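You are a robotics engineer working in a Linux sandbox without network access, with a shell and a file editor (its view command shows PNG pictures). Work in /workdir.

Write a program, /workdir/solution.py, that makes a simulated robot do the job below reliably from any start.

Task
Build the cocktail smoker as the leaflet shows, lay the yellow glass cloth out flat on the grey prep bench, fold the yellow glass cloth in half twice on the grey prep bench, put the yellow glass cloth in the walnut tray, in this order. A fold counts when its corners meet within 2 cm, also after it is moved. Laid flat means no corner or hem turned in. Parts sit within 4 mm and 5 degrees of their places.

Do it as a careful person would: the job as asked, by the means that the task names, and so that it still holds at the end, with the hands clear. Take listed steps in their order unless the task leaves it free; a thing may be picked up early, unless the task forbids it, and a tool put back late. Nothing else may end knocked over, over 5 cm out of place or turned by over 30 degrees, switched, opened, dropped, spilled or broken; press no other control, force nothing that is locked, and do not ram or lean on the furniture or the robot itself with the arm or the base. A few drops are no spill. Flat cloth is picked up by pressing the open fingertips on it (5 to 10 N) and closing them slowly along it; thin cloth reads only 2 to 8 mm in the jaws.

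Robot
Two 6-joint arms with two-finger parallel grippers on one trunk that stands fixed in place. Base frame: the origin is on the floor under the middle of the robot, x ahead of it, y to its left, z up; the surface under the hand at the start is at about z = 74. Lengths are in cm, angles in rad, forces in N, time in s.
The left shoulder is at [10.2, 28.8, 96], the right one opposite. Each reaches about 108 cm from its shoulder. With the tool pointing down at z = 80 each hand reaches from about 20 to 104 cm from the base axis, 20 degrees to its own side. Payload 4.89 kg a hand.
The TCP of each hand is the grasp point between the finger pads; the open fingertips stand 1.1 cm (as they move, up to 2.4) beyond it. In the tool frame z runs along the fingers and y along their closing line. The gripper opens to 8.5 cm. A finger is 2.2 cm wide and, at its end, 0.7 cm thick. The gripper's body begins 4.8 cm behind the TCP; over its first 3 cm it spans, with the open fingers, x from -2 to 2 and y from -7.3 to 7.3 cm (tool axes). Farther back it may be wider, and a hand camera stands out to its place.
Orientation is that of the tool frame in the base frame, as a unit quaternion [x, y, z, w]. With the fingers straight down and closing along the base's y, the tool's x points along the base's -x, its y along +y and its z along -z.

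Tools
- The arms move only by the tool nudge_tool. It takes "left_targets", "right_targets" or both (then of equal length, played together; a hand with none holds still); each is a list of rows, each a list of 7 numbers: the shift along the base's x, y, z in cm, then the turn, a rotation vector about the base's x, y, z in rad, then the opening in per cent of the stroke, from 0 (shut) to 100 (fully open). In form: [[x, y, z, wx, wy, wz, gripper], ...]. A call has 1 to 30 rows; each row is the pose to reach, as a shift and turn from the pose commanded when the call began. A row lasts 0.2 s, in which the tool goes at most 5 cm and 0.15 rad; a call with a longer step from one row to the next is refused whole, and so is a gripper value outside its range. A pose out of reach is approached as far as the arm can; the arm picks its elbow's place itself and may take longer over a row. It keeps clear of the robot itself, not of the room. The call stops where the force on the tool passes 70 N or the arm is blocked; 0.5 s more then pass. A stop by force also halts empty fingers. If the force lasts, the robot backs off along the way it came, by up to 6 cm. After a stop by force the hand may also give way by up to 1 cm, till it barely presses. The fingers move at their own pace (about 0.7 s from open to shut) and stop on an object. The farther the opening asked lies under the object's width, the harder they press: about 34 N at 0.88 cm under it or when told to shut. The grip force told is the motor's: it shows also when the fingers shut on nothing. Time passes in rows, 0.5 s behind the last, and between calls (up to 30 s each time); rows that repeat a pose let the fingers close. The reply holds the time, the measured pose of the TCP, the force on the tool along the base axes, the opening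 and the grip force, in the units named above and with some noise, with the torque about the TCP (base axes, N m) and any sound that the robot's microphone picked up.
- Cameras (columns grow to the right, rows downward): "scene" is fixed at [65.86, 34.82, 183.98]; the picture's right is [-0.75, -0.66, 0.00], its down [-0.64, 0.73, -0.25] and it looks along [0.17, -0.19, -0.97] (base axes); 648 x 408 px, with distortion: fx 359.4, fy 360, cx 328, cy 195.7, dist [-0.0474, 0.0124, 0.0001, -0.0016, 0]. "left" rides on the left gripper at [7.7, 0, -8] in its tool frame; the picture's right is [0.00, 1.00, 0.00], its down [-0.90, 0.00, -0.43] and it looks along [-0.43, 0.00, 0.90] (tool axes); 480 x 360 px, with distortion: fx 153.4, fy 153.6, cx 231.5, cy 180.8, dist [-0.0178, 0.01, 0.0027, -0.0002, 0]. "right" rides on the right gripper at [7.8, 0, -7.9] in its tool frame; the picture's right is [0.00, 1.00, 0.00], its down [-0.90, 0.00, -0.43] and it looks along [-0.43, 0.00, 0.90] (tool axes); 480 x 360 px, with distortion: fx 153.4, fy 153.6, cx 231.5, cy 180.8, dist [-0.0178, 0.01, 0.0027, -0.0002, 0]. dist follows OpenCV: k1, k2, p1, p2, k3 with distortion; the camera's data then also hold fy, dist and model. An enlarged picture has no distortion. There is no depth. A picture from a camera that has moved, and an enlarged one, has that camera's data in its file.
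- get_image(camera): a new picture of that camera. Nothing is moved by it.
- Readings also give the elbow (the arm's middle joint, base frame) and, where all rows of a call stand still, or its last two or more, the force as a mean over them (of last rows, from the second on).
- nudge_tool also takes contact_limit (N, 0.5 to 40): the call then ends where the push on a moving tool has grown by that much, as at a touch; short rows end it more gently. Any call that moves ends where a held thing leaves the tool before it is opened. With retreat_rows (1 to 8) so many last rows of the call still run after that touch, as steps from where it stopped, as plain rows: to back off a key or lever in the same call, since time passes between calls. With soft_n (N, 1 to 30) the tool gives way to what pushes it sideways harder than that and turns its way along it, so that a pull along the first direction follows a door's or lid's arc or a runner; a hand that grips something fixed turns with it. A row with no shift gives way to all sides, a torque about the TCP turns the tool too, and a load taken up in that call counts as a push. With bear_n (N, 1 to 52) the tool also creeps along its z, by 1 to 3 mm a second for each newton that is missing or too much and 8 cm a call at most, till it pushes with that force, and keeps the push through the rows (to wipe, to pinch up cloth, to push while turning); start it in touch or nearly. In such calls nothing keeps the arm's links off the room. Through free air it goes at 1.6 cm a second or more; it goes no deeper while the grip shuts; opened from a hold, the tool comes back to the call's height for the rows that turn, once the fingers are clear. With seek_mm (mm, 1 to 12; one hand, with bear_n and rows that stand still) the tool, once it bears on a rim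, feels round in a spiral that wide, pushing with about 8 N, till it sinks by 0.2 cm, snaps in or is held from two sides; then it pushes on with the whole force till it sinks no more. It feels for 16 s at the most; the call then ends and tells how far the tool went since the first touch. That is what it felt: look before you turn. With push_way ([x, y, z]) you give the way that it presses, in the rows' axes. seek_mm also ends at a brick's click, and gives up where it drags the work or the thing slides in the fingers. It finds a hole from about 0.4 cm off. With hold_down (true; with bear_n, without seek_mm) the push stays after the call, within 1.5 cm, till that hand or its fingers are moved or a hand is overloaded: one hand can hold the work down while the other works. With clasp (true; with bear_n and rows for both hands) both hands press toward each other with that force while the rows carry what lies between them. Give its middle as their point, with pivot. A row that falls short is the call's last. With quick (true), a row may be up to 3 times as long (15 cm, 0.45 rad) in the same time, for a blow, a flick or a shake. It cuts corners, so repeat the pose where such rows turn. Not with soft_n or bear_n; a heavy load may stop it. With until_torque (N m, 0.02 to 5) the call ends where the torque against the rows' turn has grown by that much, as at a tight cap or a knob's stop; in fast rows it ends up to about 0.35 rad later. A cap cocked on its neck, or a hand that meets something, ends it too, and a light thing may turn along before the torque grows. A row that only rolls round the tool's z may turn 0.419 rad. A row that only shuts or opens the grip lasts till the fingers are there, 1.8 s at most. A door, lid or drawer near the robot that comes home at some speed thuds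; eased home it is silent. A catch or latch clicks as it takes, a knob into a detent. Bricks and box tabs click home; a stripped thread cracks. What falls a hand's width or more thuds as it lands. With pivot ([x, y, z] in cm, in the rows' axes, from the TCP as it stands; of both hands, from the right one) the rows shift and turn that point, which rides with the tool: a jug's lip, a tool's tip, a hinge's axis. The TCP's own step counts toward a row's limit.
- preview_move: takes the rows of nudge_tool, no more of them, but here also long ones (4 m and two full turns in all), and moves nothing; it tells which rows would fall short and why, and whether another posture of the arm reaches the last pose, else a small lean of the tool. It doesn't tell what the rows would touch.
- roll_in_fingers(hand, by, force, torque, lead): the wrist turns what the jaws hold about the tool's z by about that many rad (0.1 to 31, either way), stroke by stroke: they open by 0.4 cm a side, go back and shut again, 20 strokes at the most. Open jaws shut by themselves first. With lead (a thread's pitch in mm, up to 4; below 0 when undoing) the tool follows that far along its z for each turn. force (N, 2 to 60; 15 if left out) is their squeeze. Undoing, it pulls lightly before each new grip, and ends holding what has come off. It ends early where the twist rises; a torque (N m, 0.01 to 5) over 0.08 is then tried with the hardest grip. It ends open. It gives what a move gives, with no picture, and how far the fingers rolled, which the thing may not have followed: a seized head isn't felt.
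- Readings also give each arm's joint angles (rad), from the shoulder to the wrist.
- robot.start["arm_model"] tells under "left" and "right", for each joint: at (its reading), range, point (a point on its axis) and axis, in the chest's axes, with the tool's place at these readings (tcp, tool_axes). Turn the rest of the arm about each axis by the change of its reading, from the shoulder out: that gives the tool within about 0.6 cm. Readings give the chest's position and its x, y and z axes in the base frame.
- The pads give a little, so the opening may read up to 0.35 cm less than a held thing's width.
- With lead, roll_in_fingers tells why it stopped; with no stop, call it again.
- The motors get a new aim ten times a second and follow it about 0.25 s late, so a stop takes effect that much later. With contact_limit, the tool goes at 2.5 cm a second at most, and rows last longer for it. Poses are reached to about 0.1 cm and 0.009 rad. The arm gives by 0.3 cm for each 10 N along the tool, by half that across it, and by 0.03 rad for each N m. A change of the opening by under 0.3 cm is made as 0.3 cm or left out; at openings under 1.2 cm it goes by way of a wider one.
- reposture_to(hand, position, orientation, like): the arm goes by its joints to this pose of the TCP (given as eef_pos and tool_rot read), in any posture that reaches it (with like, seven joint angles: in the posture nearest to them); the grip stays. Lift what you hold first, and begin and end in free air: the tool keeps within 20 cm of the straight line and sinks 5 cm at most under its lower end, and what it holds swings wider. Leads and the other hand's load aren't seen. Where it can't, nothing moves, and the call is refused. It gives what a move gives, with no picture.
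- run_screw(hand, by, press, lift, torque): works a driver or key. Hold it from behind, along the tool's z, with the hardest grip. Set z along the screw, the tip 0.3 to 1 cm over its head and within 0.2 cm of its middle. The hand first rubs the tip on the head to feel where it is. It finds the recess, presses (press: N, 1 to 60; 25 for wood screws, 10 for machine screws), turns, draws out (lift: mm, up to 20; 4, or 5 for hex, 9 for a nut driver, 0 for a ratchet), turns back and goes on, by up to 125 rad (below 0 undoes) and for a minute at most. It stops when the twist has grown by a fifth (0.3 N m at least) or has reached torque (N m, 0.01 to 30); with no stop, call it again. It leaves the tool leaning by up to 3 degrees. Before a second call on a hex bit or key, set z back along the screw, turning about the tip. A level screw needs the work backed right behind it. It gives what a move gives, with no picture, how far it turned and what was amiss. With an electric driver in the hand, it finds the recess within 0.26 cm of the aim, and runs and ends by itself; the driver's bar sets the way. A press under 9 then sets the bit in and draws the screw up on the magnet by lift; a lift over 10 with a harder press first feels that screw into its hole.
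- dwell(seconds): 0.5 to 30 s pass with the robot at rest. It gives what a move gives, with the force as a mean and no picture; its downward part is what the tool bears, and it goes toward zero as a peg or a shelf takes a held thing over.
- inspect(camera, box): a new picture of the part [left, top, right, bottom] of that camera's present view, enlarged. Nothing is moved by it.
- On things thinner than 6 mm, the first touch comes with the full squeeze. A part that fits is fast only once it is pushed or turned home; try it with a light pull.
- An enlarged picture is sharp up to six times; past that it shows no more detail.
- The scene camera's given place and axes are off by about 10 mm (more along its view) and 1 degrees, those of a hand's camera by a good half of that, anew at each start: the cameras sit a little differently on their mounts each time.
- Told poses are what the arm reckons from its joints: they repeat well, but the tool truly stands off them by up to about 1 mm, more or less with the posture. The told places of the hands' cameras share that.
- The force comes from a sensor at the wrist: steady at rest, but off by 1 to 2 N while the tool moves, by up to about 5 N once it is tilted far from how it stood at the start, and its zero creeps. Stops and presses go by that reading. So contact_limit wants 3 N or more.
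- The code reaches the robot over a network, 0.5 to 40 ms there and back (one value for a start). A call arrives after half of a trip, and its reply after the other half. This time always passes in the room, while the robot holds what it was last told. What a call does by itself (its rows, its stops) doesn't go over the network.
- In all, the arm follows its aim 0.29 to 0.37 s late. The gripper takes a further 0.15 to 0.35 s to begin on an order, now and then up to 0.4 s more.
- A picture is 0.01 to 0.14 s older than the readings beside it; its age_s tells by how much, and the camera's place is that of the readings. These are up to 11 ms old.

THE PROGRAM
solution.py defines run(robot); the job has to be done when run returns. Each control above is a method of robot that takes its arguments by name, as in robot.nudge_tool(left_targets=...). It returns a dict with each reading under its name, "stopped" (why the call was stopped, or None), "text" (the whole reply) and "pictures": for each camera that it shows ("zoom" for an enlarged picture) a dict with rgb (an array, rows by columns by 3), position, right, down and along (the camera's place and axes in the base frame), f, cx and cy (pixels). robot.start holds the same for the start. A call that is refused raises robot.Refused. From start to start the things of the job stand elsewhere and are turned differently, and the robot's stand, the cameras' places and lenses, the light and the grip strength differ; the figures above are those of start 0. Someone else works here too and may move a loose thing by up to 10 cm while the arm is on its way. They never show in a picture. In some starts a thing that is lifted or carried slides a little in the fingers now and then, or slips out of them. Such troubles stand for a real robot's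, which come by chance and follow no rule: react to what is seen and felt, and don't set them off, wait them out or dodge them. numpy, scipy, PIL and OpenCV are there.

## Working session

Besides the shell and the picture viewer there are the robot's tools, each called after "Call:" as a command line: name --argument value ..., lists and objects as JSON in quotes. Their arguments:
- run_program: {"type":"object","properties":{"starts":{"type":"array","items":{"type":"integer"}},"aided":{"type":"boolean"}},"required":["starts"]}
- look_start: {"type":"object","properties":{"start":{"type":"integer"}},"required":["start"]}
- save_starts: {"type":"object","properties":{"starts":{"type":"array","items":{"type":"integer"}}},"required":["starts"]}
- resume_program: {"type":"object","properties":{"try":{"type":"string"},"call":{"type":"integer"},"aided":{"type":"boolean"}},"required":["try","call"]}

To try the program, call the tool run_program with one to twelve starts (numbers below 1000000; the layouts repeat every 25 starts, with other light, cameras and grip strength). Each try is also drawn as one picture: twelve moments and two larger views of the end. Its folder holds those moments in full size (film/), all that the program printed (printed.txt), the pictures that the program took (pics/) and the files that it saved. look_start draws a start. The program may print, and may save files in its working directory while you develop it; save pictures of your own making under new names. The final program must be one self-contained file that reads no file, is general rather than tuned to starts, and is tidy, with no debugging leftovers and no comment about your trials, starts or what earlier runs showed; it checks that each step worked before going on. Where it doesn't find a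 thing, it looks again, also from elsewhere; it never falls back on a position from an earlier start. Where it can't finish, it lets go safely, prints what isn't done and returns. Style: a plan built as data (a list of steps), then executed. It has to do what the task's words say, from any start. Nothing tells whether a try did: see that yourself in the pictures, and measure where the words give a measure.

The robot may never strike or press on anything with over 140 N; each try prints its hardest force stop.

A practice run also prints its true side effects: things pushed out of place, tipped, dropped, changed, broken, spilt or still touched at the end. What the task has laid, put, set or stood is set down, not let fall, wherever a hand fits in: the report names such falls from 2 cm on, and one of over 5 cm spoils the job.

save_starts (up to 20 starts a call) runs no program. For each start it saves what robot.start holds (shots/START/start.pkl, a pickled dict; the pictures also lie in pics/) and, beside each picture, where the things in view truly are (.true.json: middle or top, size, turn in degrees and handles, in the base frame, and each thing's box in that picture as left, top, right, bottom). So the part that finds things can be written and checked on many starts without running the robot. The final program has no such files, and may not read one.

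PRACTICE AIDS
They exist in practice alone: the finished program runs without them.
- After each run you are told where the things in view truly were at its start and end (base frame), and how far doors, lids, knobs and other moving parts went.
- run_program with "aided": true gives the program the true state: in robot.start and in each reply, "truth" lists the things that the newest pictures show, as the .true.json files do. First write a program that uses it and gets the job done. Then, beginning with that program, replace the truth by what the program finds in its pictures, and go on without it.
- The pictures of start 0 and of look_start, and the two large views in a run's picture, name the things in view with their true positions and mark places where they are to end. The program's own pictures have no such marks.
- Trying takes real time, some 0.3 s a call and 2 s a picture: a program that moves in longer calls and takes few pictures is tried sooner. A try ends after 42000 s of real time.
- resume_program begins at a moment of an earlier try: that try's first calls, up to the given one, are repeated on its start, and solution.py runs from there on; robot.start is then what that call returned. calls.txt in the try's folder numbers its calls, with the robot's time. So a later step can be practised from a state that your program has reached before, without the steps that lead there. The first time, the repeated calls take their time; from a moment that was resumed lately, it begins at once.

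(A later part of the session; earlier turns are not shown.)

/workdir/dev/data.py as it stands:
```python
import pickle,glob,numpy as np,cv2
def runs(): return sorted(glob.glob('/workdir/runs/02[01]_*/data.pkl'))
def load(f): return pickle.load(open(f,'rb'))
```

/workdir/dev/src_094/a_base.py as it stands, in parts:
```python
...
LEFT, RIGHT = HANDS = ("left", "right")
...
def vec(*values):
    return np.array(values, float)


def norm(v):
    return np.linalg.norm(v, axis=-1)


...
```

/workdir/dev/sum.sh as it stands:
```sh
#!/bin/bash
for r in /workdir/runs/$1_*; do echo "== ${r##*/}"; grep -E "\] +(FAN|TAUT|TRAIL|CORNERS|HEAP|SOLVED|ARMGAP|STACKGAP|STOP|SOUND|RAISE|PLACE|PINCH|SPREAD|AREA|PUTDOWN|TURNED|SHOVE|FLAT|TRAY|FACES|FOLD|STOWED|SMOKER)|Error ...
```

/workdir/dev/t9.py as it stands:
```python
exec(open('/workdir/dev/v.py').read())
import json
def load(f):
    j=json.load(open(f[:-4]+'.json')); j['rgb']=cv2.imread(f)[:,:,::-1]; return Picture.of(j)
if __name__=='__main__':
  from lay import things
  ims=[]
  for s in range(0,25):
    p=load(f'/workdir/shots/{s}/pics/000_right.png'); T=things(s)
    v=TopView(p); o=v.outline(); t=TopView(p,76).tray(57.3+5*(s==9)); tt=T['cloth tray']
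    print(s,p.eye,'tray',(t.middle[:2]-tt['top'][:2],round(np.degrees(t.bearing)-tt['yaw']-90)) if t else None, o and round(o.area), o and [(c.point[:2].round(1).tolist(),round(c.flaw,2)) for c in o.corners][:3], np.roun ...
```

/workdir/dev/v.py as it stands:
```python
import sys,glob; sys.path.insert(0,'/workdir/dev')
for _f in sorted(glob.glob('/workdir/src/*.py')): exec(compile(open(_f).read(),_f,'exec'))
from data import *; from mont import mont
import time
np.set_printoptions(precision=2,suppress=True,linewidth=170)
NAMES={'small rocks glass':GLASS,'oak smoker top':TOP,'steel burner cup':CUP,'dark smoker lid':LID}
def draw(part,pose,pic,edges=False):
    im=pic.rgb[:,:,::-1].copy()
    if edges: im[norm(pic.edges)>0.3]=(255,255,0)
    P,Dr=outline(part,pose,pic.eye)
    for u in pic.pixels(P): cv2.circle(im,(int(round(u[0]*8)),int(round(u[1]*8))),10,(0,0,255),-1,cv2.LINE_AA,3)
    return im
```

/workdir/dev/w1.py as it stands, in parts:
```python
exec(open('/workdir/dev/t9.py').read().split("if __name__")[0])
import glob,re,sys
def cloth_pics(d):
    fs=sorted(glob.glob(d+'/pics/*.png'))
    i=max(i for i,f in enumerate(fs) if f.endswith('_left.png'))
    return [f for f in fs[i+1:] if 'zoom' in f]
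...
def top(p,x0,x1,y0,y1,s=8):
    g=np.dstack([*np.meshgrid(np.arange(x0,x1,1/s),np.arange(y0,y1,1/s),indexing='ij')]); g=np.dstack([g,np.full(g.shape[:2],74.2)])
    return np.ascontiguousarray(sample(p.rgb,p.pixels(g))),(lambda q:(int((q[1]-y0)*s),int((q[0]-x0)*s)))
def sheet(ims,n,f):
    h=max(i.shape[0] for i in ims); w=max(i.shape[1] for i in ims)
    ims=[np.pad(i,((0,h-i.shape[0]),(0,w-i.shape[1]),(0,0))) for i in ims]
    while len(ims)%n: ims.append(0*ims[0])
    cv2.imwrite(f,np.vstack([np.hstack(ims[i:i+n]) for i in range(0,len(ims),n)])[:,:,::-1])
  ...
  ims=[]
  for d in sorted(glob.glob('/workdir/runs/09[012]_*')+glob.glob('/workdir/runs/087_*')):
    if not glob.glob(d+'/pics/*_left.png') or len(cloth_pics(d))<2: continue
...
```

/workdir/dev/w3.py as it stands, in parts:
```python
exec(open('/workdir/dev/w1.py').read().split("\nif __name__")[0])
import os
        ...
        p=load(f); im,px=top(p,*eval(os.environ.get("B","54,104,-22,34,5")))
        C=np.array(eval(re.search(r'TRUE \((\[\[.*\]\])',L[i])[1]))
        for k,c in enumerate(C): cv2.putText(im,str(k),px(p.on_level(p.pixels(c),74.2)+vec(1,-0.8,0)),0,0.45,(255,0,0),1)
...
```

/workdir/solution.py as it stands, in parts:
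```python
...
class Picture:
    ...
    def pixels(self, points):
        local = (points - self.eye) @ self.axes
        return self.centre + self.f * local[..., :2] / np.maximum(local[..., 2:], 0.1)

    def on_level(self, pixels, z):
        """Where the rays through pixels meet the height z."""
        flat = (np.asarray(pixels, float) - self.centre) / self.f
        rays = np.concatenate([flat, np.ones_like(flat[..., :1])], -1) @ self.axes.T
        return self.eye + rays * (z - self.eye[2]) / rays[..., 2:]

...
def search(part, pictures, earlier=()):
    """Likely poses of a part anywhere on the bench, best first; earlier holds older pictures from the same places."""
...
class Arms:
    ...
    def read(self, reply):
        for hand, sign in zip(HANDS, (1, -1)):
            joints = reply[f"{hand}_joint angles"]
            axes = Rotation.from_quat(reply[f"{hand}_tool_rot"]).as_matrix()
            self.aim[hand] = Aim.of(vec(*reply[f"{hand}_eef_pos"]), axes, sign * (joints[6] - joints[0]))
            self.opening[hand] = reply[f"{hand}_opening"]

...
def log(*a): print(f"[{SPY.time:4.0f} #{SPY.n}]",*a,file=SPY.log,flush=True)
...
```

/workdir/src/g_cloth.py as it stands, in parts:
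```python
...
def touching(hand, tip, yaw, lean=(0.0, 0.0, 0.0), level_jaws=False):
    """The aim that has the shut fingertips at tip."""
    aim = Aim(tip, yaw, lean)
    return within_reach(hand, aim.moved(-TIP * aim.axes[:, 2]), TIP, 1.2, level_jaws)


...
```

Call:
run_program --starts '[2417,2401,2402,2406,2410,2411,2412,2419,2405,2407,2408,2409]' --aided true

```text
start 2417: the program ran to its end; ended at 901 s after 374 calls; force stops 0; side effects: none; picture: runs/095_start2417/film.png
truly, at the start (base frame, cm): serving slate middle [65.4, 36.7, 75.1], turned -10.0 degrees; small rocks glass middle [88.7, 44.4, 78.7], turned 138.0 degrees; oak smoker top middle [92.3, 27.2, 77.0], turned -26.0 degrees; steel burner cup middle [84.0, 28.7, 76.2], turned 91.0 degrees; dark smoker lid middle [77.2, 28.2, 75.7], turned -27.0 degrees; yellow glass cloth middle [81.9, -1.3, 76.0], its own corners [[84.1, -10.0, 74.1], [72.7, -2.2, 74.4], [70.1, -5.6, 74.4], [95.0, 2.1, 74.1]], 34% lying open; grey prep bench top [96.8, 2.3, 74.0], turned -90.0 degrees; cloth tray top [76.7, -36.9, 74.6], turned -103.0 degrees; smoker board middle [86.8, 35.6, 74.4], turned -90.0 degrees
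truly, at the end (base frame, cm): serving slate middle [65.4, 36.7, 75.1], turned -10.0 degrees; small rocks glass middle [65.4, 36.7, 79.2], turned 138.0 degrees; oak smoker top middle [65.4, 36.7, 84.2], turned -26.0 degrees; dark smoker lid middle [65.3, 36.7, 87.3], turned -26.0 degrees; yellow glass cloth middle [77.7, 5.0, 74.1], its own corners [[57.7, 18.5, 74.1], [97.1, 18.9, 74.4], [97.6, -8.7, 74.1], [58.2, -8.9, 74.1]], 100% lying open; grey prep bench top [96.8, 2.3, 74.0], turned -90.0 degrees; cloth tray top [76.7, -36.9, 74.6], turned -103.0 degrees; walnut tray middle [76.7, -36.9, 75.3], turned -103.0 degrees; small white bowl middle [65.3, -62.2, 75.4], turned 180.0 degrees; smoker board middle [86.8, 35.6, 74.4], turned -90.0 degrees
The job is done.

start 2401: the program ran to its end; ended at 1587 s after 613 calls; force stops 0; side effects: none; picture: runs/095_start2401/film.png
truly, at the start (base frame, cm): serving slate middle [66.3, 44.3, 75.1], turned 167.0 degrees; small rocks glass middle [85.7, 58.8, 77.8], turned 95.0 degrees; oak smoker top middle [90.9, 35.4, 77.0], turned -159.0 degrees; steel burner cup middle [80.4, 49.0, 76.2], turned -144.0 degrees; dark smoker lid middle [80.7, 42.1, 75.9], turned 68.0 degrees; yellow glass cloth middle [81.9, 8.8, 76.0], its own corners [[84.1, 0.0, 74.1], [72.7, 7.9, 74.4], [70.1, 4.4, 74.4], [95.0, 12.2, 74.1]], 34% lying open; grey prep bench top [96.8, 12.3, 74.0], turned -90.0 degrees; cloth tray top [76.2, -19.0, 74.6], turned -80.0 degrees; walnut tray middle [76.2, -19.0, 75.3], turned -80.0 degrees
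truly, at the end (base frame, cm): serving slate middle [66.3, 44.3, 75.1], turned 167.0 degrees; small rocks glass middle [66.4, 44.3, 79.2], turned 95.0 degrees; oak smoker top middle [66.4, 44.3, 84.2], turned -160.0 degrees; dark smoker lid middle [66.5, 44.3, 87.3], turned 65.0 degrees; yellow glass cloth middle [77.9, 11.0, 74.1], its own corners [[97.5, -3.3, 74.1], [58.0, -2.2, 74.1], [58.4, 25.2, 74.1], [97.4, 24.0, 75.0]], 100% lying open; grey prep bench top [96.8, 12.3, 74.0], turned -90.0 degrees; cloth tray top [76.2, -19.0, 74.6], turned -80.0 degrees; small white bowl middle [65.3, -52.2, 75.4], turned 180.0 degrees; walnut tray middle [76.2, -19.0, 75.3], turned -80.0 degrees; smoker board middle [86.8, 44.8, 74.4], turned -90.0 degrees; cedar block middle [78.3, -59.2, 78.9], turned -90.0 degrees
The job is done.

start 2402: the program ran to its end; ended at 895 s after 374 calls; force stops 0; side effects: none; picture: runs/095_start2402/film.png
truly, at the start (base frame, cm): serving slate middle [64.6, 37.2, 75.1], turned -105.0 degrees; small rocks glass middle [96.2, 48.8, 78.3], turned -103.0 degrees; oak smoker top middle [88.6, 38.9, 77.0], turned 175.0 degrees; steel burner cup middle [81.3, 53.7, 76.2], turned 76.0 degrees; dark smoker lid middle [80.4, 35.3, 75.9], turned -79.0 degrees; yellow glass cloth middle [81.9, 8.7, 76.0], its own corners [[84.1, 0.0, 74.1], [72.7, 7.8, 74.4], [70.1, 4.4, 74.4], [95.0, 12.1, 74.1]], 34% lying open; grey prep bench top [96.8, 12.3, 74.0], turned -90.0 degrees; cloth tray top [79.3, -30.8, 74.6], turned -90.0 degrees; smoker board middle [84.8, 44.1, 74.4], turned -95.0 degrees
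truly, at the end (base frame, cm): serving slate middle [64.6, 37.2, 75.1], turned -105.0 degrees; small rocks glass middle [64.6, 37.2, 79.2], turned -104.0 degrees; oak smoker top middle [64.6, 37.2, 84.2], turned 174.0 degrees; dark smoker lid middle [64.7, 37.3, 87.3], turned -79.0 degrees; yellow glass cloth middle [77.8, 5.0, 74.1], its own corners [[58.3, -8.8, 74.8], [97.7, -8.6, 74.5], [97.5, 19.1, 74.4], [58.1, 18.3, 74.7]], 100% lying open; grey prep bench top [96.8, 12.3, 74.0], turned -90.0 degrees; cloth tray top [79.3, -30.8, 74.6], turned -90.0 degrees; small white bowl middle [65.3, -52.2, 75.4], turned 180.0 degrees; walnut tray middle [79.3, -30.8, 75.3], turned -90.0 degrees; smoker board middle [84.8, 44.1, 74.4], turned -95.0 degrees; cedar block middle [78.3, -59.2, 78.9], turned -90.0 degrees
The job is done.

start 2406: the program ran to its end; ended at 1267 s after 507 calls; force stops 0; side effects: none; picture: runs/095_start2406/film.png
truly, at the start (base frame, cm): serving slate middle [65.1, 29.4, 75.1], turned 158.0 degrees; small rocks glass middle [94.0, 46.1, 78.4], turned 126.0 degrees; oak smoker top middle [90.8, 28.7, 77.0], turned -131.0 degrees; steel burner cup middle [82.8, 42.3, 76.2], turned 160.0 degrees; dark smoker lid middle [79.0, 29.3, 75.9], turned 24.0 degrees; yellow glass cloth middle [81.9, -1.3, 76.0], its own corners [[84.1, -10.0, 74.1], [72.7, -2.2, 74.4], [70.1, -5.6, 74.4], [95.0, 2.1, 74.1]], 34% lying open; grey prep bench top [96.8, 2.3, 74.0], turned -90.0 degrees; cloth tray top [76.7, -34.6, 74.6], turned -86.0 degrees; walnut tray middle [76.7, -34.6, 75.3], turned -86.0 degrees; smoker board middle [84.8, 36.4, 74.4], turned -99.0 degrees
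truly, at the end (base frame, cm): serving slate middle [65.1, 29.4, 75.1], turned 158.0 degrees; small rocks glass middle [65.2, 29.3, 79.2], turned 81.0 degrees; oak smoker top middle [65.3, 29.3, 84.2], turned -138.0 degrees; dark smoker lid middle [65.1, 29.4, 87.3], turned 50.0 degrees; yellow glass cloth middle [77.9, -1.0, 74.1], its own corners [[58.2, 13.0, 74.4], [96.2, 11.1, 75.4], [97.5, -15.2, 74.1], [58.5, -14.4, 74.1]], 100% lying open; grey prep bench top [96.8, 2.3, 74.0], turned -90.0 degrees; cloth tray top [76.7, -34.6, 74.6], turned -86.0 degrees; walnut tray middle [76.7, -34.6, 75.3], turned -86.0 degrees; smoker board middle [84.8, 36.4, 74.4], turned -99.0 degrees; small white bowl middle [65.3, -62.2, 75.4], turned 180.0 degrees
The job is done.

start 2410: the program ran to its end; ended at 1732 s after 654 calls; force stops 0; side effects: none; picture: runs/095_start2410/film.png
truly, at the start (base frame, cm): serving slate middle [67.2, 53.3, 75.1], turned 4.0 degrees; small rocks glass middle [86.1, 63.8, 77.8], turned 22.0 degrees; oak smoker top middle [92.3, 42.7, 77.0], turned -8.0 degrees; steel burner cup middle [82.3, 48.8, 76.2], turned 99.0 degrees; dark smoker lid middle [82.5, 40.6, 75.9], turned -144.0 degrees; yellow glass cloth middle [81.9, 13.7, 76.0], its own corners [[84.1, 5.0, 74.1], [72.7, 12.8, 74.4], [70.1, 9.4, 74.4], [95.0, 17.1, 74.1]], 34% lying open; grey prep bench top [96.8, 17.3, 74.0], turned -90.0 degrees; cloth tray top [77.9, -20.2, 74.6], turned -97.0 degrees; walnut tray middle [77.9, -20.2, 75.3], turned -97.0 degrees; smoker board middle [87.2, 47.0, 74.4], turned -97.0 degrees
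truly, at the end (base frame, cm): serving slate middle [67.2, 53.3, 75.1], turned 4.0 degrees; small rocks glass middle [67.2, 53.4, 79.2], turned 23.0 degrees; oak smoker top middle [67.3, 53.4, 84.2], turned -15.0 degrees; dark smoker lid middle [67.3, 53.5, 87.3], turned -143.0 degrees; yellow glass cloth middle [77.6, 10.0, 74.2], its own corners [[97.6, 23.2, 74.6], [58.3, 23.4, 74.7], [57.6, -3.1, 75.2], [96.8, -4.3, 74.4]], 100% lying open; grey prep bench top [96.8, 17.3, 74.0], turned -90.0 degrees; cloth tray top [77.9, -20.2, 74.6], turned -97.0 degrees; small white bowl middle [65.3, -47.2, 75.4], turned 180.0 degrees; cedar block middle [78.3, -54.2, 78.9], turned -90.0 degrees; smoker board middle [87.2, 47.0, 74.4], turned -97.0 degrees; walnut tray middle [77.9, -20.2, 75.3], turned -97.0 degrees
Couldn't lay the cloth out flat: time.
Not done: lay the cloth out flat

start 2411: the program ran to its end; ended at 1810 s after 671 calls; force stops 0; side effects: none; picture: runs/095_start2411/film.png
truly, at the start (base frame, cm): serving slate middle [66.9, 54.8, 75.1], turned -33.0 degrees; small rocks glass middle [93.5, 63.1, 78.7], turned 91.0 degrees; oak smoker top middle [94.2, 48.8, 77.0], turned -177.0 degrees; steel burner cup middle [82.8, 59.9, 76.2], turned -169.0 degrees; dark smoker lid middle [81.2, 48.6, 75.9], turned 0.0 degrees; yellow glass cloth middle [82.0, 18.7, 76.0], its own corners [[84.1, 10.0, 74.1], [72.7, 17.8, 74.4], [70.1, 14.4, 74.4], [95.0, 22.1, 74.1]], 34% lying open; grey prep bench top [96.8, 22.3, 74.0], turned -90.0 degrees; cloth tray top [77.1, -17.6, 74.6], turned -88.0 degrees; walnut tray middle [77.1, -17.6, 75.3], turned -88.0 degrees
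truly, at the end (base frame, cm): serving slate middle [66.9, 54.8, 75.1], turned -33.0 degrees; small rocks glass middle [66.9, 54.9, 79.2], turned 92.0 degrees; oak smoker top middle [66.9, 54.9, 84.2], turned -177.0 degrees; dark smoker lid middle [66.9, 55.0, 87.3], turned -7.0 degrees; yellow glass cloth middle [81.7, 10.3, 74.3], its own corners [[98.8, 24.8, 76.1], [60.9, 20.9, 74.8], [65.9, -5.3, 75.5], [92.5, 2.6, 74.3]], 88% lying open; grey prep bench top [96.8, 22.3, 74.0], turned -90.0 degrees; cloth tray top [77.1, -17.6, 74.6], turned -88.0 degrees; small white bowl middle [65.3, -42.2, 75.4], turned 180.0 degrees; cedar block middle [78.3, -49.2, 78.9], turned -90.0 degrees; smoker board middle [86.3, 55.9, 74.4], turned -93.0 degrees; walnut tray middle [77.1, -17.6, 75.3], turned -88.0 degrees
Couldn't lay the cloth out flat: time.
Not done: lay the cloth out flat

start 2412: the program ran to its end; ended at 1788 s after 679 calls; force stops 0; side effects: none; picture: runs/095_start2412/film.png
truly, at the start (base frame, cm): serving slate middle [66.5, 29.5, 75.1], turned 153.0 degrees; small rocks glass middle [97.3, 46.6, 77.8], turned 87.0 degrees; oak smoker top middle [93.3, 29.8, 77.0], turned 135.0 degrees; steel burner cup middle [82.5, 22.5, 75.4], turned 174.0 degrees; dark smoker lid middle [82.8, 43.8, 75.9], turned 151.0 degrees; yellow glass cloth middle [81.9, -1.3, 76.0], its own corners [[84.1, -10.0, 74.1], [72.7, -2.2, 74.4], [70.1, -5.6, 74.4], [95.0, 2.1, 74.1]], 34% lying open; grey prep bench top [96.8, 2.3, 74.0], turned -90.0 degrees; cloth tray top [76.7, -36.6, 74.6], turned -85.0 degrees; walnut tray middle [76.7, -36.6, 75.3], turned -85.0 degrees
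truly, at the end (base frame, cm): serving slate middle [66.5, 29.5, 75.1], turned 153.0 degrees; small rocks glass middle [66.6, 29.6, 79.2], turned 87.0 degrees; oak smoker top middle [66.5, 29.6, 84.2], turned 135.0 degrees; dark smoker lid middle [66.6, 29.6, 87.3], turned 151.0 degrees; yellow glass cloth middle [77.8, -1.5, 74.1], its own corners [[97.7, -15.2, 74.7], [59.3, -13.3, 75.3], [58.2, 12.1, 74.1], [97.5, 12.3, 74.9]], 100% lying open; grey prep bench top [96.8, 2.3, 74.0], turned -90.0 degrees; cloth tray top [76.7, -36.6, 74.6], turned -85.0 degrees; walnut tray middle [76.7, -36.6, 75.3], turned -85.0 degrees; small white bowl middle [65.3, -62.2, 75.4], turned 180.0 degrees; smoker board middle [86.8, 34.7, 74.4], turned -90.0 degrees
Couldn't lay the cloth out flat: time.
Not done: lay the cloth out flat

start 2419: the program ran to its end; ended at 820 s after 332 calls; force stops 0; side effects: none; picture: runs/095_start2419/film.png
truly, at the start (base frame, cm): serving slate middle [66.2, 24.9, 75.1], turned -59.0 degrees; small rocks glass middle [95.0, 42.2, 78.6], turned 177.0 degrees; oak smoker top middle [90.9, 28.7, 77.0], turned -71.0 degrees; steel burner cup middle [83.5, 42.4, 76.2], turned -28.0 degrees; dark smoker lid middle [79.8, 26.6, 75.9], turned -90.0 degrees; yellow glass cloth middle [81.9, -1.3, 76.0], its own corners [[84.1, -10.0, 74.1], [72.7, -2.2, 74.4], [70.1, -5.6, 74.4], [95.0, 2.1, 74.1]], 34% lying open; grey prep bench top [96.8, 2.3, 74.0], turned -90.0 degrees; cloth tray top [75.6, -33.1, 74.6], turned -97.0 degrees; smoker board middle [86.1, 35.0, 74.4], turned -91.0 degrees; walnut tray middle [75.6, -33.1, 75.3], turned -97.0 degrees
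truly, at the end (base frame, cm): serving slate middle [66.2, 24.9, 75.1], turned -59.0 degrees; small rocks glass middle [66.1, 24.9, 79.2], turned -180.0 degrees; oak smoker top middle [66.0, 24.9, 84.2], turned -71.0 degrees; dark smoker lid middle [66.1, 24.9, 87.3], turned -74.0 degrees; yellow glass cloth middle [77.7, -3.2, 74.1], its own corners [[57.6, -16.4, 74.1], [96.9, -17.6, 74.1], [97.8, 10.1, 74.1], [58.4, 10.6, 74.9]], 100% lying open; grey prep bench top [96.8, 2.3, 74.0], turned -90.0 degrees; cloth tray top [75.6, -33.1, 74.6], turned -97.0 degrees; walnut tray middle [75.6, -33.1, 75.3], turned -97.0 degrees; small white bowl middle [65.3, -62.2, 75.4], turned 180.0 degrees; smoker board middle [86.1, 35.1, 74.4], turned -90.0 degrees
The job is done.

start 2405: the program ran to its end; ended at 913 s after 377 calls; force stops 0; side effects: none; picture: runs/095_start2405/film.png
truly, at the start (base frame, cm): serving slate middle [66.8, 45.9, 75.1], turned -16.0 degrees; small rocks glass middle [88.9, 48.5, 78.7], turned -53.0 degrees; oak smoker top middle [95.8, 37.4, 76.7], turned -62.0 degrees; steel burner cup middle [79.6, 45.6, 76.2], turned -107.0 degrees; dark smoker lid middle [85.6, 35.7, 75.9], turned 155.0 degrees; yellow glass cloth middle [81.9, 8.7, 76.0], its own corners [[84.1, 0.0, 74.1], [72.7, 7.8, 74.4], [70.1, 4.4, 74.4], [95.0, 12.1, 74.1]], 34% lying open; grey prep bench top [96.8, 12.3, 74.0], turned -90.0 degrees; cloth tray top [74.5, -30.6, 74.6], turned -93.0 degrees; smoker board middle [86.0, 43.8, 74.4], turned -93.0 degrees; walnut tray middle [74.5, -30.6, 75.3], turned -93.0 degrees
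truly, at the end (base frame, cm): serving slate middle [66.8, 45.9, 75.1], turned -16.0 degrees; small rocks glass middle [66.9, 46.0, 79.2], turned -53.0 degrees; oak smoker top middle [66.9, 46.0, 84.2], turned -61.0 degrees; dark smoker lid middle [67.0, 46.1, 87.3], turned 155.0 degrees; yellow glass cloth middle [77.9, 5.0, 74.1], its own corners [[58.0, 18.8, 74.1], [97.8, 18.5, 74.3], [97.6, -9.1, 74.6], [58.2, -8.5, 74.1]], 100% lying open; grey prep bench top [96.8, 12.3, 74.0], turned -90.0 degrees; cloth tray top [74.5, -30.6, 74.6], turned -93.0 degrees; small white bowl middle [65.3, -52.2, 75.4], turned 180.0 degrees; walnut tray middle [74.5, -30.6, 75.3], turned -93.0 degrees; smoker board middle [86.0, 43.8, 74.4], turned -93.0 degrees; cedar block middle [78.3, -59.2, 78.9], turned -90.0 degrees
The job is done.

start 2407: the program ran to its end; ended at 874 s after 364 calls; force stops 0; side effects: none; picture: runs/095_start2407/film.png
truly, at the start (base frame, cm): serving slate middle [66.4, 44.5, 75.1], turned 89.0 degrees; small rocks glass middle [89.0, 63.5, 77.8], turned -42.0 degrees; oak smoker top middle [96.2, 39.5, 77.0], turned 148.0 degrees; steel burner cup middle [84.3, 52.6, 76.2], turned 171.0 degrees; dark smoker lid middle [80.2, 40.8, 75.9], turned 170.0 degrees; yellow glass cloth middle [81.9, 13.7, 76.0], its own corners [[84.1, 5.0, 74.1], [72.7, 12.8, 74.4], [70.1, 9.4, 74.4], [95.0, 17.1, 74.1]], 34% lying open; grey prep bench top [96.8, 17.3, 74.0], turned -90.0 degrees; cloth tray top [75.3, -16.5, 74.6], turned -96.0 degrees; walnut tray middle [75.3, -16.5, 75.3], turned -96.0 degrees; smoker board middle [88.5, 47.4, 74.4], turned -99.0 degrees
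truly, at the end (base frame, cm): serving slate middle [66.4, 44.5, 75.1], turned 89.0 degrees; small rocks glass middle [66.5, 44.5, 79.2], turned -42.0 degrees; oak smoker top middle [66.5, 44.5, 84.2], turned 149.0 degrees; dark smoker lid middle [66.5, 44.5, 87.3], turned 155.0 degrees; yellow glass cloth middle [78.0, 12.5, 74.1], its own corners [[97.7, -1.6, 74.2], [58.3, -0.9, 74.1], [58.6, 26.2, 74.1], [97.7, 25.7, 74.1]], 100% lying open; grey prep bench top [96.8, 17.3, 74.0], turned -90.0 degrees; cloth tray top [75.3, -16.6, 74.6], turned -96.0 degrees; small white bowl middle [65.3, -47.2, 75.4], turned 180.0 degrees; cedar block middle [78.3, -54.2, 78.9], turned -90.0 degrees; walnut tray middle [75.3, -16.6, 75.3], turned -96.0 degrees; smoker board middle [88.5, 47.4, 74.4], turned -99.0 degrees
The job is done.

start 2408: the program ran to its end; ended at 812 s after 342 calls; force stops 0; side effects: none; picture: runs/095_start2408/film.png
truly, at the start (base frame, cm): serving slate middle [66.8, 35.5, 75.1], turned 20.0 degrees; small rocks glass middle [95.2, 54.0, 77.8], turned 26.0 degrees; oak smoker top middle [95.3, 35.2, 77.0], turned -61.0 degrees; steel burner cup middle [82.1, 46.2, 76.2], turned 39.0 degrees; dark smoker lid middle [82.3, 31.8, 75.9], turned 37.0 degrees; yellow glass cloth middle [81.9, 3.7, 76.0], its own corners [[84.1, -5.0, 74.1], [72.7, 2.8, 74.4], [70.1, -0.6, 74.4], [95.0, 7.1, 74.1]], 34% lying open; grey prep bench top [96.8, 7.3, 74.0], turned -90.0 degrees; cloth tray top [78.0, -30.0, 74.6], turned -97.0 degrees; smoker board middle [88.7, 38.5, 74.4], turned -86.0 degrees; walnut tray middle [78.0, -30.0, 75.3], turned -97.0 degrees
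truly, at the end (base frame, cm): serving slate middle [66.8, 35.5, 75.1], turned 20.0 degrees; small rocks glass middle [66.8, 35.5, 79.2], turned 26.0 degrees; oak smoker top middle [66.9, 35.5, 84.2], turned -60.0 degrees; dark smoker lid middle [67.0, 35.6, 87.3], turned 38.0 degrees; yellow glass cloth middle [77.9, 4.7, 74.1], its own corners [[97.3, 18.5, 74.7], [58.1, 18.1, 74.1], [58.3, -9.2, 74.7], [97.5, -8.6, 75.4]], 100% lying open; grey prep bench top [96.8, 7.3, 74.0], turned -90.0 degrees; cloth tray top [78.0, -30.0, 74.6], turned -97.0 degrees; walnut tray middle [78.0, -30.0, 75.3], turned -97.0 degrees; small white bowl middle [65.3, -57.2, 75.4], turned 180.0 degrees; smoker board middle [88.7, 38.5, 74.4], turned -86.0 degrees; cedar block middle [78.3, -64.2, 78.9], turned -90.0 degrees
The job is done.

start 2409: the program ran to its end; ended at 721 s after 297 calls; force stops 0; side effects: none; picture: runs/095_start2409/film.png
truly, at the start (base frame, cm): serving slate middle [71.9, 42.8, 75.1], turned -59.0 degrees; small rocks glass middle [94.8, 63.0, 77.8], turned -27.0 degrees; oak smoker top middle [96.0, 38.7, 76.6], turned 148.0 degrees; steel burner cup middle [86.5, 59.1, 76.2], turned 89.0 degrees; dark smoker lid middle [85.5, 39.4, 75.7], turned -90.0 degrees; yellow glass cloth middle [86.9, 13.7, 76.0], its own corners [[89.1, 5.0, 74.1], [77.7, 12.8, 74.4], [75.1, 9.4, 74.4], [100.0, 17.1, 74.1]], 34% lying open; grey prep bench top [101.8, 17.3, 74.0], turned -90.0 degrees; cloth tray top [80.0, -20.4, 74.6], turned -89.0 degrees
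truly, at the end (base frame, cm): serving slate middle [71.9, 42.8, 75.1], turned -59.0 degrees; small rocks glass middle [71.8, 42.8, 79.2], turned -27.0 degrees; oak smoker top middle [71.8, 42.8, 84.2], turned -154.0 degrees; dark smoker lid middle [71.9, 42.8, 87.3], turned -164.0 degrees; yellow glass cloth middle [82.7, 8.3, 74.1], its own corners [[62.3, -4.7, 74.4], [101.8, -6.1, 74.1], [102.9, 21.4, 74.1], [64.1, 22.5, 74.6]], 100% lying open; grey prep bench top [101.8, 17.3, 74.0], turned -90.0 degrees; cloth tray top [80.0, -20.4, 74.6], turned -89.0 degrees; small white bowl middle [70.3, -47.2, 75.4], turned 180.0 degrees; walnut tray middle [80.0, -20.4, 75.3], turned -89.0 degrees; cedar block middle [83.3, -54.2, 78.9], turned -90.0 degrees; smoker board middle [91.8, 49.8, 74.4], turned -90.0 degrees
The job is done.
```

```bash
cd /workdir && dev/sum.sh 095 75 | sed -E 's/SMOKER[^;]*;PLACE[^;]*;//; s/SHOVE[^;]*;//g; s/FACES[^;]*;//g; s/TRAIL;pl9.9;TRAIL/HT/g; s/AREA [0-9]*;TURNED/T/g; s/SPREAD;AREA/S/g; s/RAISE spread ;//g' | cut -c1-1900
```

```text
== 095_start2401
pr0.36c1@6.5;PD;HEAP 1;AREA 314;pr0.29c0@7.6;HT;pl0.0c0@5.1;RAISE hold_taut ;PD;AREA 360;pr0.19c1@5.3;HT;pl9.9;RAISE hold_taut ;PD;AREA 254;pr0.31c1@9.2;HT;pl0.29c3@2.5;TAUT 22.8;FAN;pl0.36c3@1.3;TAUT 23.1;S 440;pr0.29c2@0.8;TRAIL;pl0.19c0@1.5;TAUT 41.0;FAN;pl1.13c3@1.6;TAUT 30.7;S 851;pr0.0c0@4.6;PD;AREA 841;pr0.41c2@2.0;HT;pl0.41c3@4.4;TAUT 26.9;FAN;pl0.43c0@1.9;TAUT 27.5;S 247;pr0.07c1@1.6;PD;AREA 241;pr0.43c2@0.8;HT;pl0.29c0@1.9;TAUT 38.1;FAN;pl0.36c3@0.8;TAUT 27.6;S 791;pr0.29c0@2.2;HT;pl0.31c1@1.9;TAUT 29.6;FAN;pl0.29c2@2.0;TAUT 41.1;FAN;pl0.24c3@1.5;TAUT 20.3;S 939;AREA 939;T 1050 m1.42 [-1.2 -1.1 -1.4 0.1 -0.5 -2. ] z[0.5 1.4 0.8 0. ];AREA 1050;T 1085 m0.55 [0. -0.5 0. 0.1 0.4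 -0.7] z[0. 0. 0. 0.9];FLAT 1085 m0.55 [0. -0.5 0. 0.1 0.4 -0.7] z[0. 0. 0. 0.9];PD;
== 095_start2402
pr0.24c2@1.0;PD;HEAP 2;AREA 228;pr0.36c3@3.3;HT;pl0.24c1@1.6;TAUT 29.0;FAN;ARMGAP (3.4, 'cam', 'cam');pl0.27c2@2.0;TAUT 17.3;S 600;pr0.24c1@1.0;HT;pl0.24c3@6.9;TAUT 36.5;FAN;pl0.15c2@2.4;STOP stopped in row 10 (left hand): the held thing left the tool; the comma;RAISE hold_taut ;PD;AREA 353;pr0.27c1@1.4;HT;pl0.36c3@2.5;TAUT 37.2;FAN;pl0.27c2@1.9;TAUT 18.4;S 938;AREA 938;T 1085 m0.85 [0. -0.1 0.2 -0.1 0.2 -0.2] z[0. 0. 0. 0.];AREA 1085;T 1086 m0.38 [-0.1 -0.1 -0.2 0.4 0.1 -0.1] z[0.7 0.4 0.3 0.6];FLAT 1086 m0.38 [-0.1 -0.1 -0.2 0.4 0.1 -0.1] z[0.7 0.4 0.3 0.6];PD;
== 095_start2405
pr0.27c2@1.0;PD;HEAP 2;AREA 228;pr0.44c1@3.4;HT;pl0.24c0@0.9;TAUT 18.9;FAN;pl0.31c0@2.2;TAUT 19.9;S 254;pr0.24c2@2.6;HT;pl9.9;RAISE hold_taut ;PD;AREA 402;pr0.24c1@5.1;TRAIL;pl0.27c3@1.1;TAUT 30.9;S 538;pr0.27c2@0.8;HT;pl0.2c3@10.3;TAUT 30.8;FAN;pl0.31c1@1.9;TAUT 18.7;S 1041;AREA 1041;T 1085 m0.45 [0.2 -0.4 0.3 -0.3 0.1 -0.2] z[0. 0. 0. 0.9];AREA 1085;T 1095 m0.45 [0.3 -0.1 0. 0.3 0.4 -0.1] z[0. 0.2 0.5 0. ];FLAT 1095 m0.45 [0.3 -0.1 0. 0.3 0.4 -0.1] z[0. 0.2 0.5 0. ];PD;
== 095_start2406
STOP stopped in row 7 (left hand): the held thing left the tool; the comman;SOUND ['heard: thud'];pr0.62c2@1.7;PD;HEAP 0;AREA 252;pr0.39c0@5.9;HT;pl0.27c3@2.1;TAUT 23.0;FAN;pl0.27c2@1.0;TAUT 32.0;S 667;pr0.27c3@2.6;HT;pl0.7c2@4.4;TAUT 36.2;FAN;pl0.27c2@1.0;TAUT 30.9;S 620;pr0.0c1@3.8;PD;AREA 633;pr0.2c3@2.4;TRAIL;pl0.27c2@1.0;TAUT 28.9;S 874;AREA 874;RAISE bring_to_edge ;RAISE turn_over ;PD;AREA 903;pr0.2c2@2.5;HT;pl0.23c3@1.6;TAUT 30.1;FAN;STACKGAP (1.5, 'left', 'grip');STACKGAP (1.4, 'left', 'grip');STACKGAP (1.5, 'left', 'grip');STACKGAP (1.5, 'left', 'grip');pl0.2c0@1.8;STACKGAP (2.2, 'left', 'grip');TAUT 40.6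;FAN;pl0.23c1@1.6;TAUT 19.6;S 878;AREA 878;T 999 m0.81 [-1.8 -5.1 -0.7 -1.2 -2.7 -4. ] z[0. 0. 0. 1.4];AREA 999;T 1087 m0.98 [-1.4 -0.5 0.1 -0.9 0.4 -2.5] z[0.3 1.3 0. 0. ];FLAT 1087 m0.98 [-1.4 -0.5 0.1 -0.9 0.4 -2.5] z[0.3 1.3 0. 0. ];PD;
== 095_start2407
pr0.31c1@6.9;PD;HEAP 1;AREA 326;pr0.43c0@5.5;HT;RAISE take_corner ;PD;AREA 199;pr0.47c0@3.8;HT;pl0.37c1@3.3;TAUT 20.1;FAN;pl0.25c2@1.3;TAUT 38.0;FAN;pl0.37c3@1.5;TAUT 18.7;S 688;pr0.28c2@0.9;HT;pl0.25c0@4.8;TAUT 32.8;FAN;pl0.25c3@2.2;TAUT 31.3;S 1021;AREA 1021;T 1074 m0.55 [-0.1 -1.3 -0.3 0. -0.4 -0.9] z[0.2 0. 1.2 0.7];AREA 1074;T 1083 m0.78 [-0.1 -0.4 0. -0.2 -0. -0.5] z[0.1 0. 0. 0. ];FLAT 1083 m0.78 [-0.1 -0.4 0. -0.2 -0. -0.5] z[0.1 0. 0. 0. ];PD;
== 095_start2408
pr0.19c2@1.1;PD;HEAP 2;AREA 226;pr0.48c1@1.2;HT;pl0.29c2@2.1;TAUT 36.2;FAN;pl0.24c2@2.0;TAUT 36.0;FAN;pl0.29c2@5.6;TAUT 30.4;S 462;pr0.19c3@1.0;TRAIL;pl0.29c1@1.8;TAUT 41.0;FAN;pl0.24c0@1.3;TAUT 20.8;S 960;AREA 960;T 1066 m0.92 [-1.1 -0.3 -0.7 0.3 -0.5 -0.9] z[0. 0.1 0. 0. ];AREA 1066;T 1084 m0.42 [-0.3 -0.3 -0.2 0. -0.2 -0.4] z[0.6 0. 0.6 1.3];FLAT 1084 m0.42 [-0.3 -0.3 -0.2 0. -0.2 -0.4] z[0.6 0. 0.6 1.3];PD;
== 095_start2409
pr0.27c2@0.7;PD;HEAP 0;AREA 313;pr0.27c3@5.5;HT;pl0.27c2@4.0;TAUT 29.0;FAN;pl0.27c2@0.8;TAUT 23.7;S 722;pr0.24c3@2.0;TRAIL;pl0.24c2@0.4;TAUT 33.6;S 1013;AREA 1013;T 1076 m1.20 [-0.1 -1.3 -0.5 -0.5 0.2 -1.9] z[0. 1. 0.2 1.4];AREA 1076;T 1076 m0.73 [0. -0.7 -0. 0.2 0.3 -0.7] z[0.3 0. 0. 0.5];FLAT 1076 m0.73 [0. -0.7 -0. 0.2 0.3 -0.7] z[0.3 0. 0. 0.5];PD;
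== 095_start2410
STOP stopped in row 3 (left hand): the held thing left the tool; the comman;pr0.39c1@6.9;PD;HEAP 1;AREA 257;pr0.17c0@2.9;HT;pl0.45c1@1.4;TAUT 25.1;FAN;pl0.17c3@3.2;TAUT 18.4;S 675;pr0.25c1@1.5;HT;pl0.28c0@5.8;TAUT 33.9;FAN;ARMGAP (3.3, 'grip', 'cam');pl0.03c2@3.2;RAISE hold_taut ;PD;ARMGAP (3.3, 'grip', 'cam');ARMGAP (2.7, 'cam', 'w2');ARMGAP (2.7, 'cam', 'w2');AREA 303;pr0.25c1@7.9;TRAIL;pl0.36c0@0.8;TAUT 33.7;SPREAD;pr0.28c2@1.3;TRAIL;pl0.17c3@8.7;TAUT 39.9;FAN;pl0.25c1@0.9;TAUT 20.6;S 914;AREA 914;T 937 m0.49 [0. -0.4 -6.5 -6.9 -3.5 -3.8] z[0. 0.3 0.8 0.2];AREA 937;T 942 m0.45 [0. 0. -6.9 -7. -3.8 -3.4] z[0.6 0.6 0. 0.1];AREA 944;pr0.48c3@1.3;HT;pl0.36c1@2.6;TAUT 33.3;FAN;pl0.2c0@1.5;TAUT 16.0;S 785;pr0.31c2@0.7;HT;pl0.25c0@2.0;TAUT 40.9;FAN;pl0.36c1@1.1;TAUT 18.2;S 827;pr0.25c0@1.9;HT;pl0.36c2@0.1;TAUT 40.4;FAN;pl0.25c3@2.4;TAUT 18.5;S 771;pr0.2c2@1.1;HT;pl0.25c0@0.8;TAUT 41.0;FAN;pl0.39c1@0.3;TAUT 21.2;S 944;AREA 944;RAISE turn_over Trouble('time');RAISE lay_flat Trouble('time');PD;
== 095_start2411
pr0.29c2@0.9;PD;HEAP 2;AREA 231;pr0.35c1@2.5;HT;RAISE take_corner ;PD;AREA 208;pr0.35c3@6.1;HT;pl0.29c3@2.2;TAUT 25.4;FAN;pl0.38c2@1.5;TAUT 25.5;ARMGAP (3.3, 'w2', 'cam');S 434;pr0.29c3@0.6;HT;pl0.32c1@1.5;TAUT 39.4;FAN;pl0.06c0@3.6;RAISE hold_taut ;PD;AREA 433;pr0.29c1@12.5;HT;pl0.32c0@1.3;TAUT 28.1;FAN;pl0.29c1@0.7;TAUT 28.6;S 666;pr0.29c2@0.8;HT;pl0.19c0@1.7;TAUT 41.1;FAN;pl0.29c3@1.8;TAUT 30.6;S 805;pr0.19c1@5.0;HT;pl0.29c3@1.5;TAUT 40.9;FAN;pl0.29c2@2.2;TAUT 20.2;S 661;pr0.99c0@8.8;HT;pl0.32c2@1.2;TAUT 34.5;FAN;pl0.26c1@2.2;TAUT 32.6;ARMGAP (2.9, 'elbow', 'grip');S 630;pr0.26c2@0.5;HT;pl0.29c0@1.7;TAUT 40.9;FAN;pl0.29c1@1.7;TAUT 21.4;S 516;pr0.26c0@1.4;HT;pl0.19c2@2.3;TAUT 40.9;FAN;pl0.29c1@1.4;TAUT 30.0;S 670;pr0.32c3@5.5;HT;STOP stopped in row 4 (left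 hand): the held thing left the tool; the comman;pl0.0c0@3.9;RAISE hold_taut ;PD;AREA 377;pr0.26c3@1.3;HT;pl0.26c1@2.8;TAUT 40.0;FAN;pl0.29c0@2.1;TAUT 17.5;SPREAD;RAISE lay_flat Trouble('time');PD;
== 095_start2412
pr0.29c2@0.8;PD;HEAP 0;AREA 244;pr0.48c1@7.9;HT;pl0.29c1@0.9;TAUT 36.0;FAN;pl0.29c2@2.0;TAUT 33.3;S 670;pr0.31c1@1.8;HT;pl0.29c3@1.6;TAUT 41.0;FAN;pl0.19c2@1.5;TAUT 19.0;S 950;AREA 950;T 1070 m1.67 [-0.8 -0.7 0. -2.1 -0.6 -1.8] z[0. 2.2 0. 0. ];AREA 1070;T 1085 m1.32 [-1.5 -0.1 -0.3 -1.8 -0.3 -2.3] z[0.5 0. 0.6 0. ];AREA 1084;AREA 1084;T 1086 m1.38 [-0.9 -0.3 0.3 -2.2 0.1 -2.3] z[0. 1.3 0. 0. ];AREA 1086;T 1086 m1.22 [-1.3 -0.1 0.1 -1.7 0. -2.1] z[0. 0. 0.6 0. ];AREA 1086;pr0.19c0@1.1;TRAIL;pl0.31c2@2.0;TAUT 41.0;FAN;pl0.29c3@1.0;TAUT 20.7;S 1073;AREA 1073;T 1079 m1.36 [-1.6 -0.1 -0.4 -1.4 0.1 -2.5] z[0. 0. 0.5 0. ];AREA 1079;T 1092 m1.42 [-1.2 -0.1 -0.1 -1.8 0. -2.2] z[0.8 1.2 0. 1.1];AREA 1092;AREA 1092;T 1085 m1.29 [-1.4 0. -0.1 -1.5 0.2 -2.3] z[0. 0. 0.3 0. ];AREA 1085;T 1092 m1.45 [-1.2 -0.1 0. -1.8 0.2 -2.3] z[0.6 1.2 0. 1. ];AREA 1091;pr0.24c2@1.0;TRAIL;pl0.24c3@2.4;TAUT 31.2;S 1064;AREA 1064;AREA 1068;T 1082 m1.22 [-1.2 -0.2 -0.1 -1.6 -0.1 -2.1] z[0. 0. 0.8 0. ];AREA 1082;RAISE turn_over Trouble('time');RAISE lay_flat Trouble('time');PD;
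== 095_start2417
pr0.29c2@1.0;PD;HEAP 2;AREA 205;pr0.4c0@3.1;HT;pl0.4c3@0.6;TAUT 22.4;FAN;pl0.32c2@1.1;TAUT 27.3;S 382;pr0.29c0@0.9;HT;pl0.15c2@1.6;TAUT 40.9;FAN;pl0.32c3@1.9;TAUT 17.0;S 471;pr0.21c2@1.3;HT;pl0.25c0@2.0;TAUT 41.1;FAN;pl0.15c1@1.7;TAUT 22.8;S 894;AREA 894;T 1073 m0.39 [0. -0.8 0.4 -0.7 -0.5 -0.3] z[0. 0.7 1.2 0.3];AREA 1073;T 1082 m0.45 [-0.1 -0.1 0.1 0.3 0.3 -0.2] z[0. 0.3 0. 0. ];FLAT 1082 m0.45 [-0.1 -0.1 0.1 0.3 0.3 -0.2] z[0. 0.3 0. 0. ];PD;
== 095_start2419
pr0.41c1@6.8;PD;HEAP 1;AREA 339;STOP stopped in row 4 (right hand): the held thing left the tool; the comma;pr0.0c1@4.6;PD;AREA 342;pr0.43c1@2.5;HT;pl0.23c3@2.8;TAUT 30.0;FAN;pl0.41c2@0.3;TAUT 20.1;S 724;pr0.29c3@0.7;HT;pl0.29c1@0.6;TAUT 41.0;FAN;pl0.29c2@2.0;TAUT 31.0;S 1029;AREA 1029;T 1081 m0.89 [-0.1 -0.7 -0.6 -0.4 0.1 -1.4] z[0.3 1.1 0.5 1.9];AREA 1081;STACKGAP (2.9, 'left', 'cam');T 1082 m0.51 [-0.2 -0.1 -0.3 0.4 0.1 -0.3] z[0. 0. 0. 0.8];FLAT 1082 m0.51 [-0.2 -0.1 -0.3 0.4 0.1 -0.3] z[0. 0. 0. 0.8];PD;
```

```bash
cd /workdir && ls -ld --time-style=full-iso runs/095_*/log.txt runs/095_*/solution.py | awk '{print $7,$9}' | cut -c1-8,19- | sort | tr '\n' ' '; nproc; uptime; cat > dev/x2.py <<'E'
exec(open('/workdir/dev/w1.py').read().split("\nif __name")[0])
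ims=[]
for d,n in (('095_start2412',40),('095_start2406',8)):
    d='/workdir/runs/'+d; L=open(d+'/log.txt').read().split('\n')
    I=[i for i,l in enumerate(L) if '] look' in l][1:]; fs=cloth_pics(d)
    for i,f in list(zip(I,fs))[-n:]:
        p=load(f)
        C=np.array(eval(re.search(r'TRUE \((\[\[.*\]\])',L[i])[1])); c=C[1].round()
        im,px=top(p,c[0]-6,c[0]+6,c[1]-6,c[1]+6,12)
        cv2.circle(im,px(p.on_level(p.pixels(C[1]),74.2)),2,(255,0,0),1)
        cv2.putText(im,f'{d[-4:]} {L[i][1:5]} z{C[1][2]-74.1:.1f}',(2,12),0,0.4,(0,255,0),1); ims.append(im)
sheet(ims,10,'/workdir/view/x.png')
E
python3 dev/x2.py
```

```text
15:25:24 runs/095_start2419/solution.py 15:25:25 runs/095_start2406/solution.py 15:25:25 runs/095_start2409/solution.py 15:25:25 runs/095_start2410/solution.py 15:25:26 runs/095_start2405/solution.py 15:25:26 runs/095_start2407/solution.py 15:25:48 runs/095_start2408/solution.py 15:25:49 runs/095_start2401/solution.py 15:25:49 runs/095_start2402/solution.py 15:25:50 runs/095_start2411/solution.py 15:25:50 runs/095_start2412/solution.py 15:25:50 runs/095_start2417/solution.py 16:02:28 runs/095_start2409/log.txt 16:07:59 runs/095_start2408/log.txt 16:08:41 runs/095_start2419/log.txt 16:15:04 runs/095_start2402/log.txt 16:15:09 runs/095_start2417/log.txt 16:16:47 runs/095_start2405/log.txt 16:16:57 runs/095_start2407/log.txt 16:29:33 runs/095_start2406/log.txt 16:44:53 runs/095_start2412/log.txt 16:57:32 runs/095_start2401/log.txt 17:02:32 runs/095_start2410/log.txt 17:22:42 runs/095_start2411/log.txt 2
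 19:53:45 up 12:01,  0 users,  load average: 0.00, 0.00, 0.00
```

View /workdir/view/x.png

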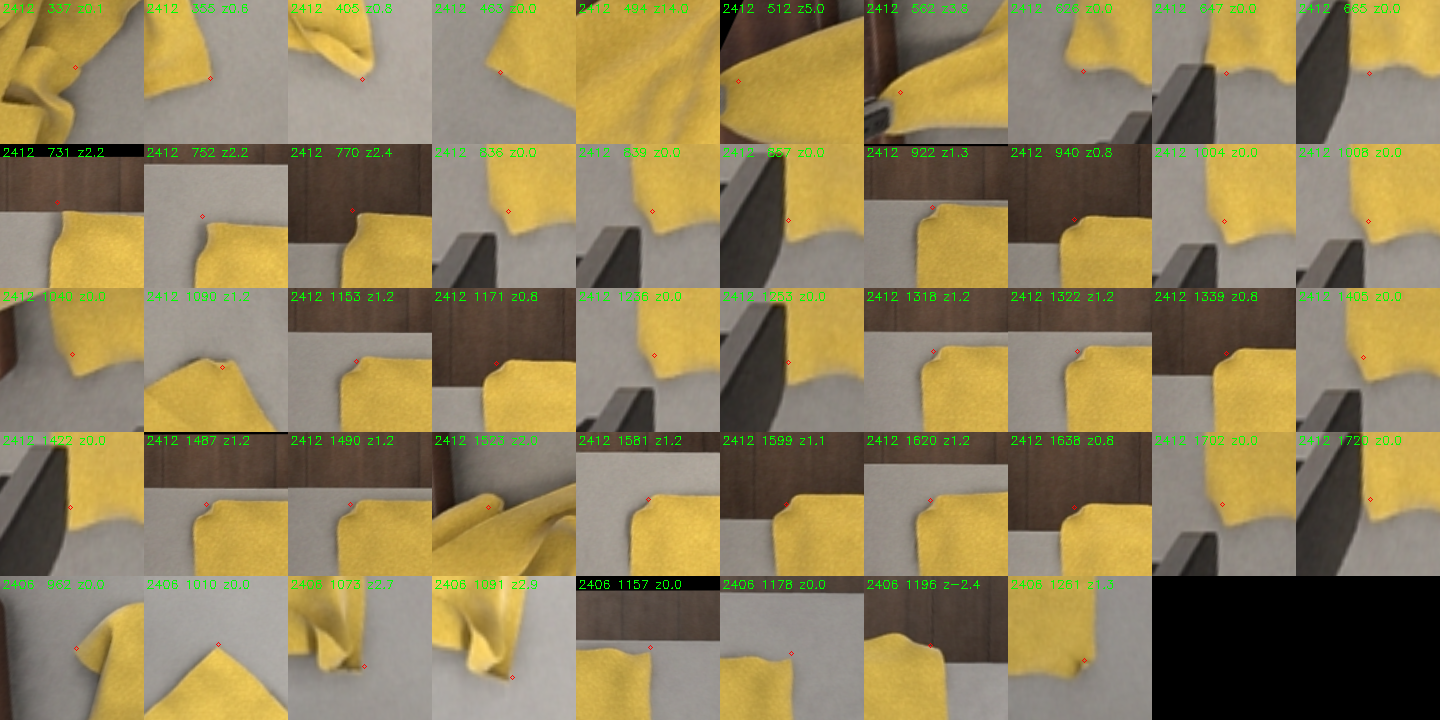

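```bash
cd /workdir && cat > dev/x3.py <<'E'
import glob,re
import numpy as np
rows=[]
for f in sorted(glob.glob('/workdir/runs/0[89]*/log.txt')):
    k=0
    for l in open(f):
        m=re.search(r'(TURNED|FLAT) (\d+) m([\d.]+) \[(.*?)\] z\[(.*?)\]',l)
        if m:
            d=np.array(m[4].split(),float); z=np.array(m[5].split(),float)
            k+=m[1]=='TURNED'
            rows.append((f.split('/')[-2],m[1],k,int(m[2]),float(m[3]),d[4:].min(),z.max()))
T=[r for r in rows if r[1]=='TURNED' and r[3]>1056]
F=[r for r in rows if r[1]=='FLAT']
print(len(T),len(F))
print('FLAT bad',[r for r in F if r[5]<-1.4 or r[6]>1.6])
print('FLAT with >2 turns',[(r[0],r[2]) for r in F if r[2]>2])
for r in T:
    if r[5]<-1.7 and '2412' not in r[0]: print(r)
print(np.percentile([r[4] for r in F],[50,80,90,95,100]))
E
python3 dev/x3.py; cat > dev/x4.py <<'E'
exec(open('/workdir/dev/v.py').read())
for x in (92,95,98,101,103):
    out=[]
    for y in (-18,-10,0,10,18,26):
        h=LEFT if y>=0 else RIGHT
        try: out.append(round(float(norm(touching(h,vec(x,y,74.4),0).lean)),2))
        except Trouble: out.append(None)
    print(x,out)
E
python3 dev/x4.py
```

```text
127 60
FLAT bad [('095_start2406', 'FLAT', 2, 1087, 0.98, np.float64(-2.5), np.float64(1.3))]
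FLAT with >2 turns []
('081_start1001', 'TURNED', 1, 1080, 0.88, np.float64(-1.8), np.float64(1.1))
('095_start2406', 'TURNED', 2, 1087, 0.98, np.float64(-2.5), np.float64(1.3))
('095_start2409', 'TURNED', 1, 1076, 1.2, np.float64(-1.9), np.float64(1.4))
[0.575  0.722  0.741  0.7705 0.98  ]
92 [0.0, 0.02, 0.18, 0.02, 0.0, 0.0]
95 [0.04, 0.14, 0.28, 0.14, 0.04, 0.0]
98 [0.16, 0.24, 0.42, 0.24, 0.16, 0.08]
101 [0.28, 0.38, 0.56, 0.38, 0.28, 0.2]
103 [0.36, 0.46, 0.68, 0.46, 0.36, 0.28]
```

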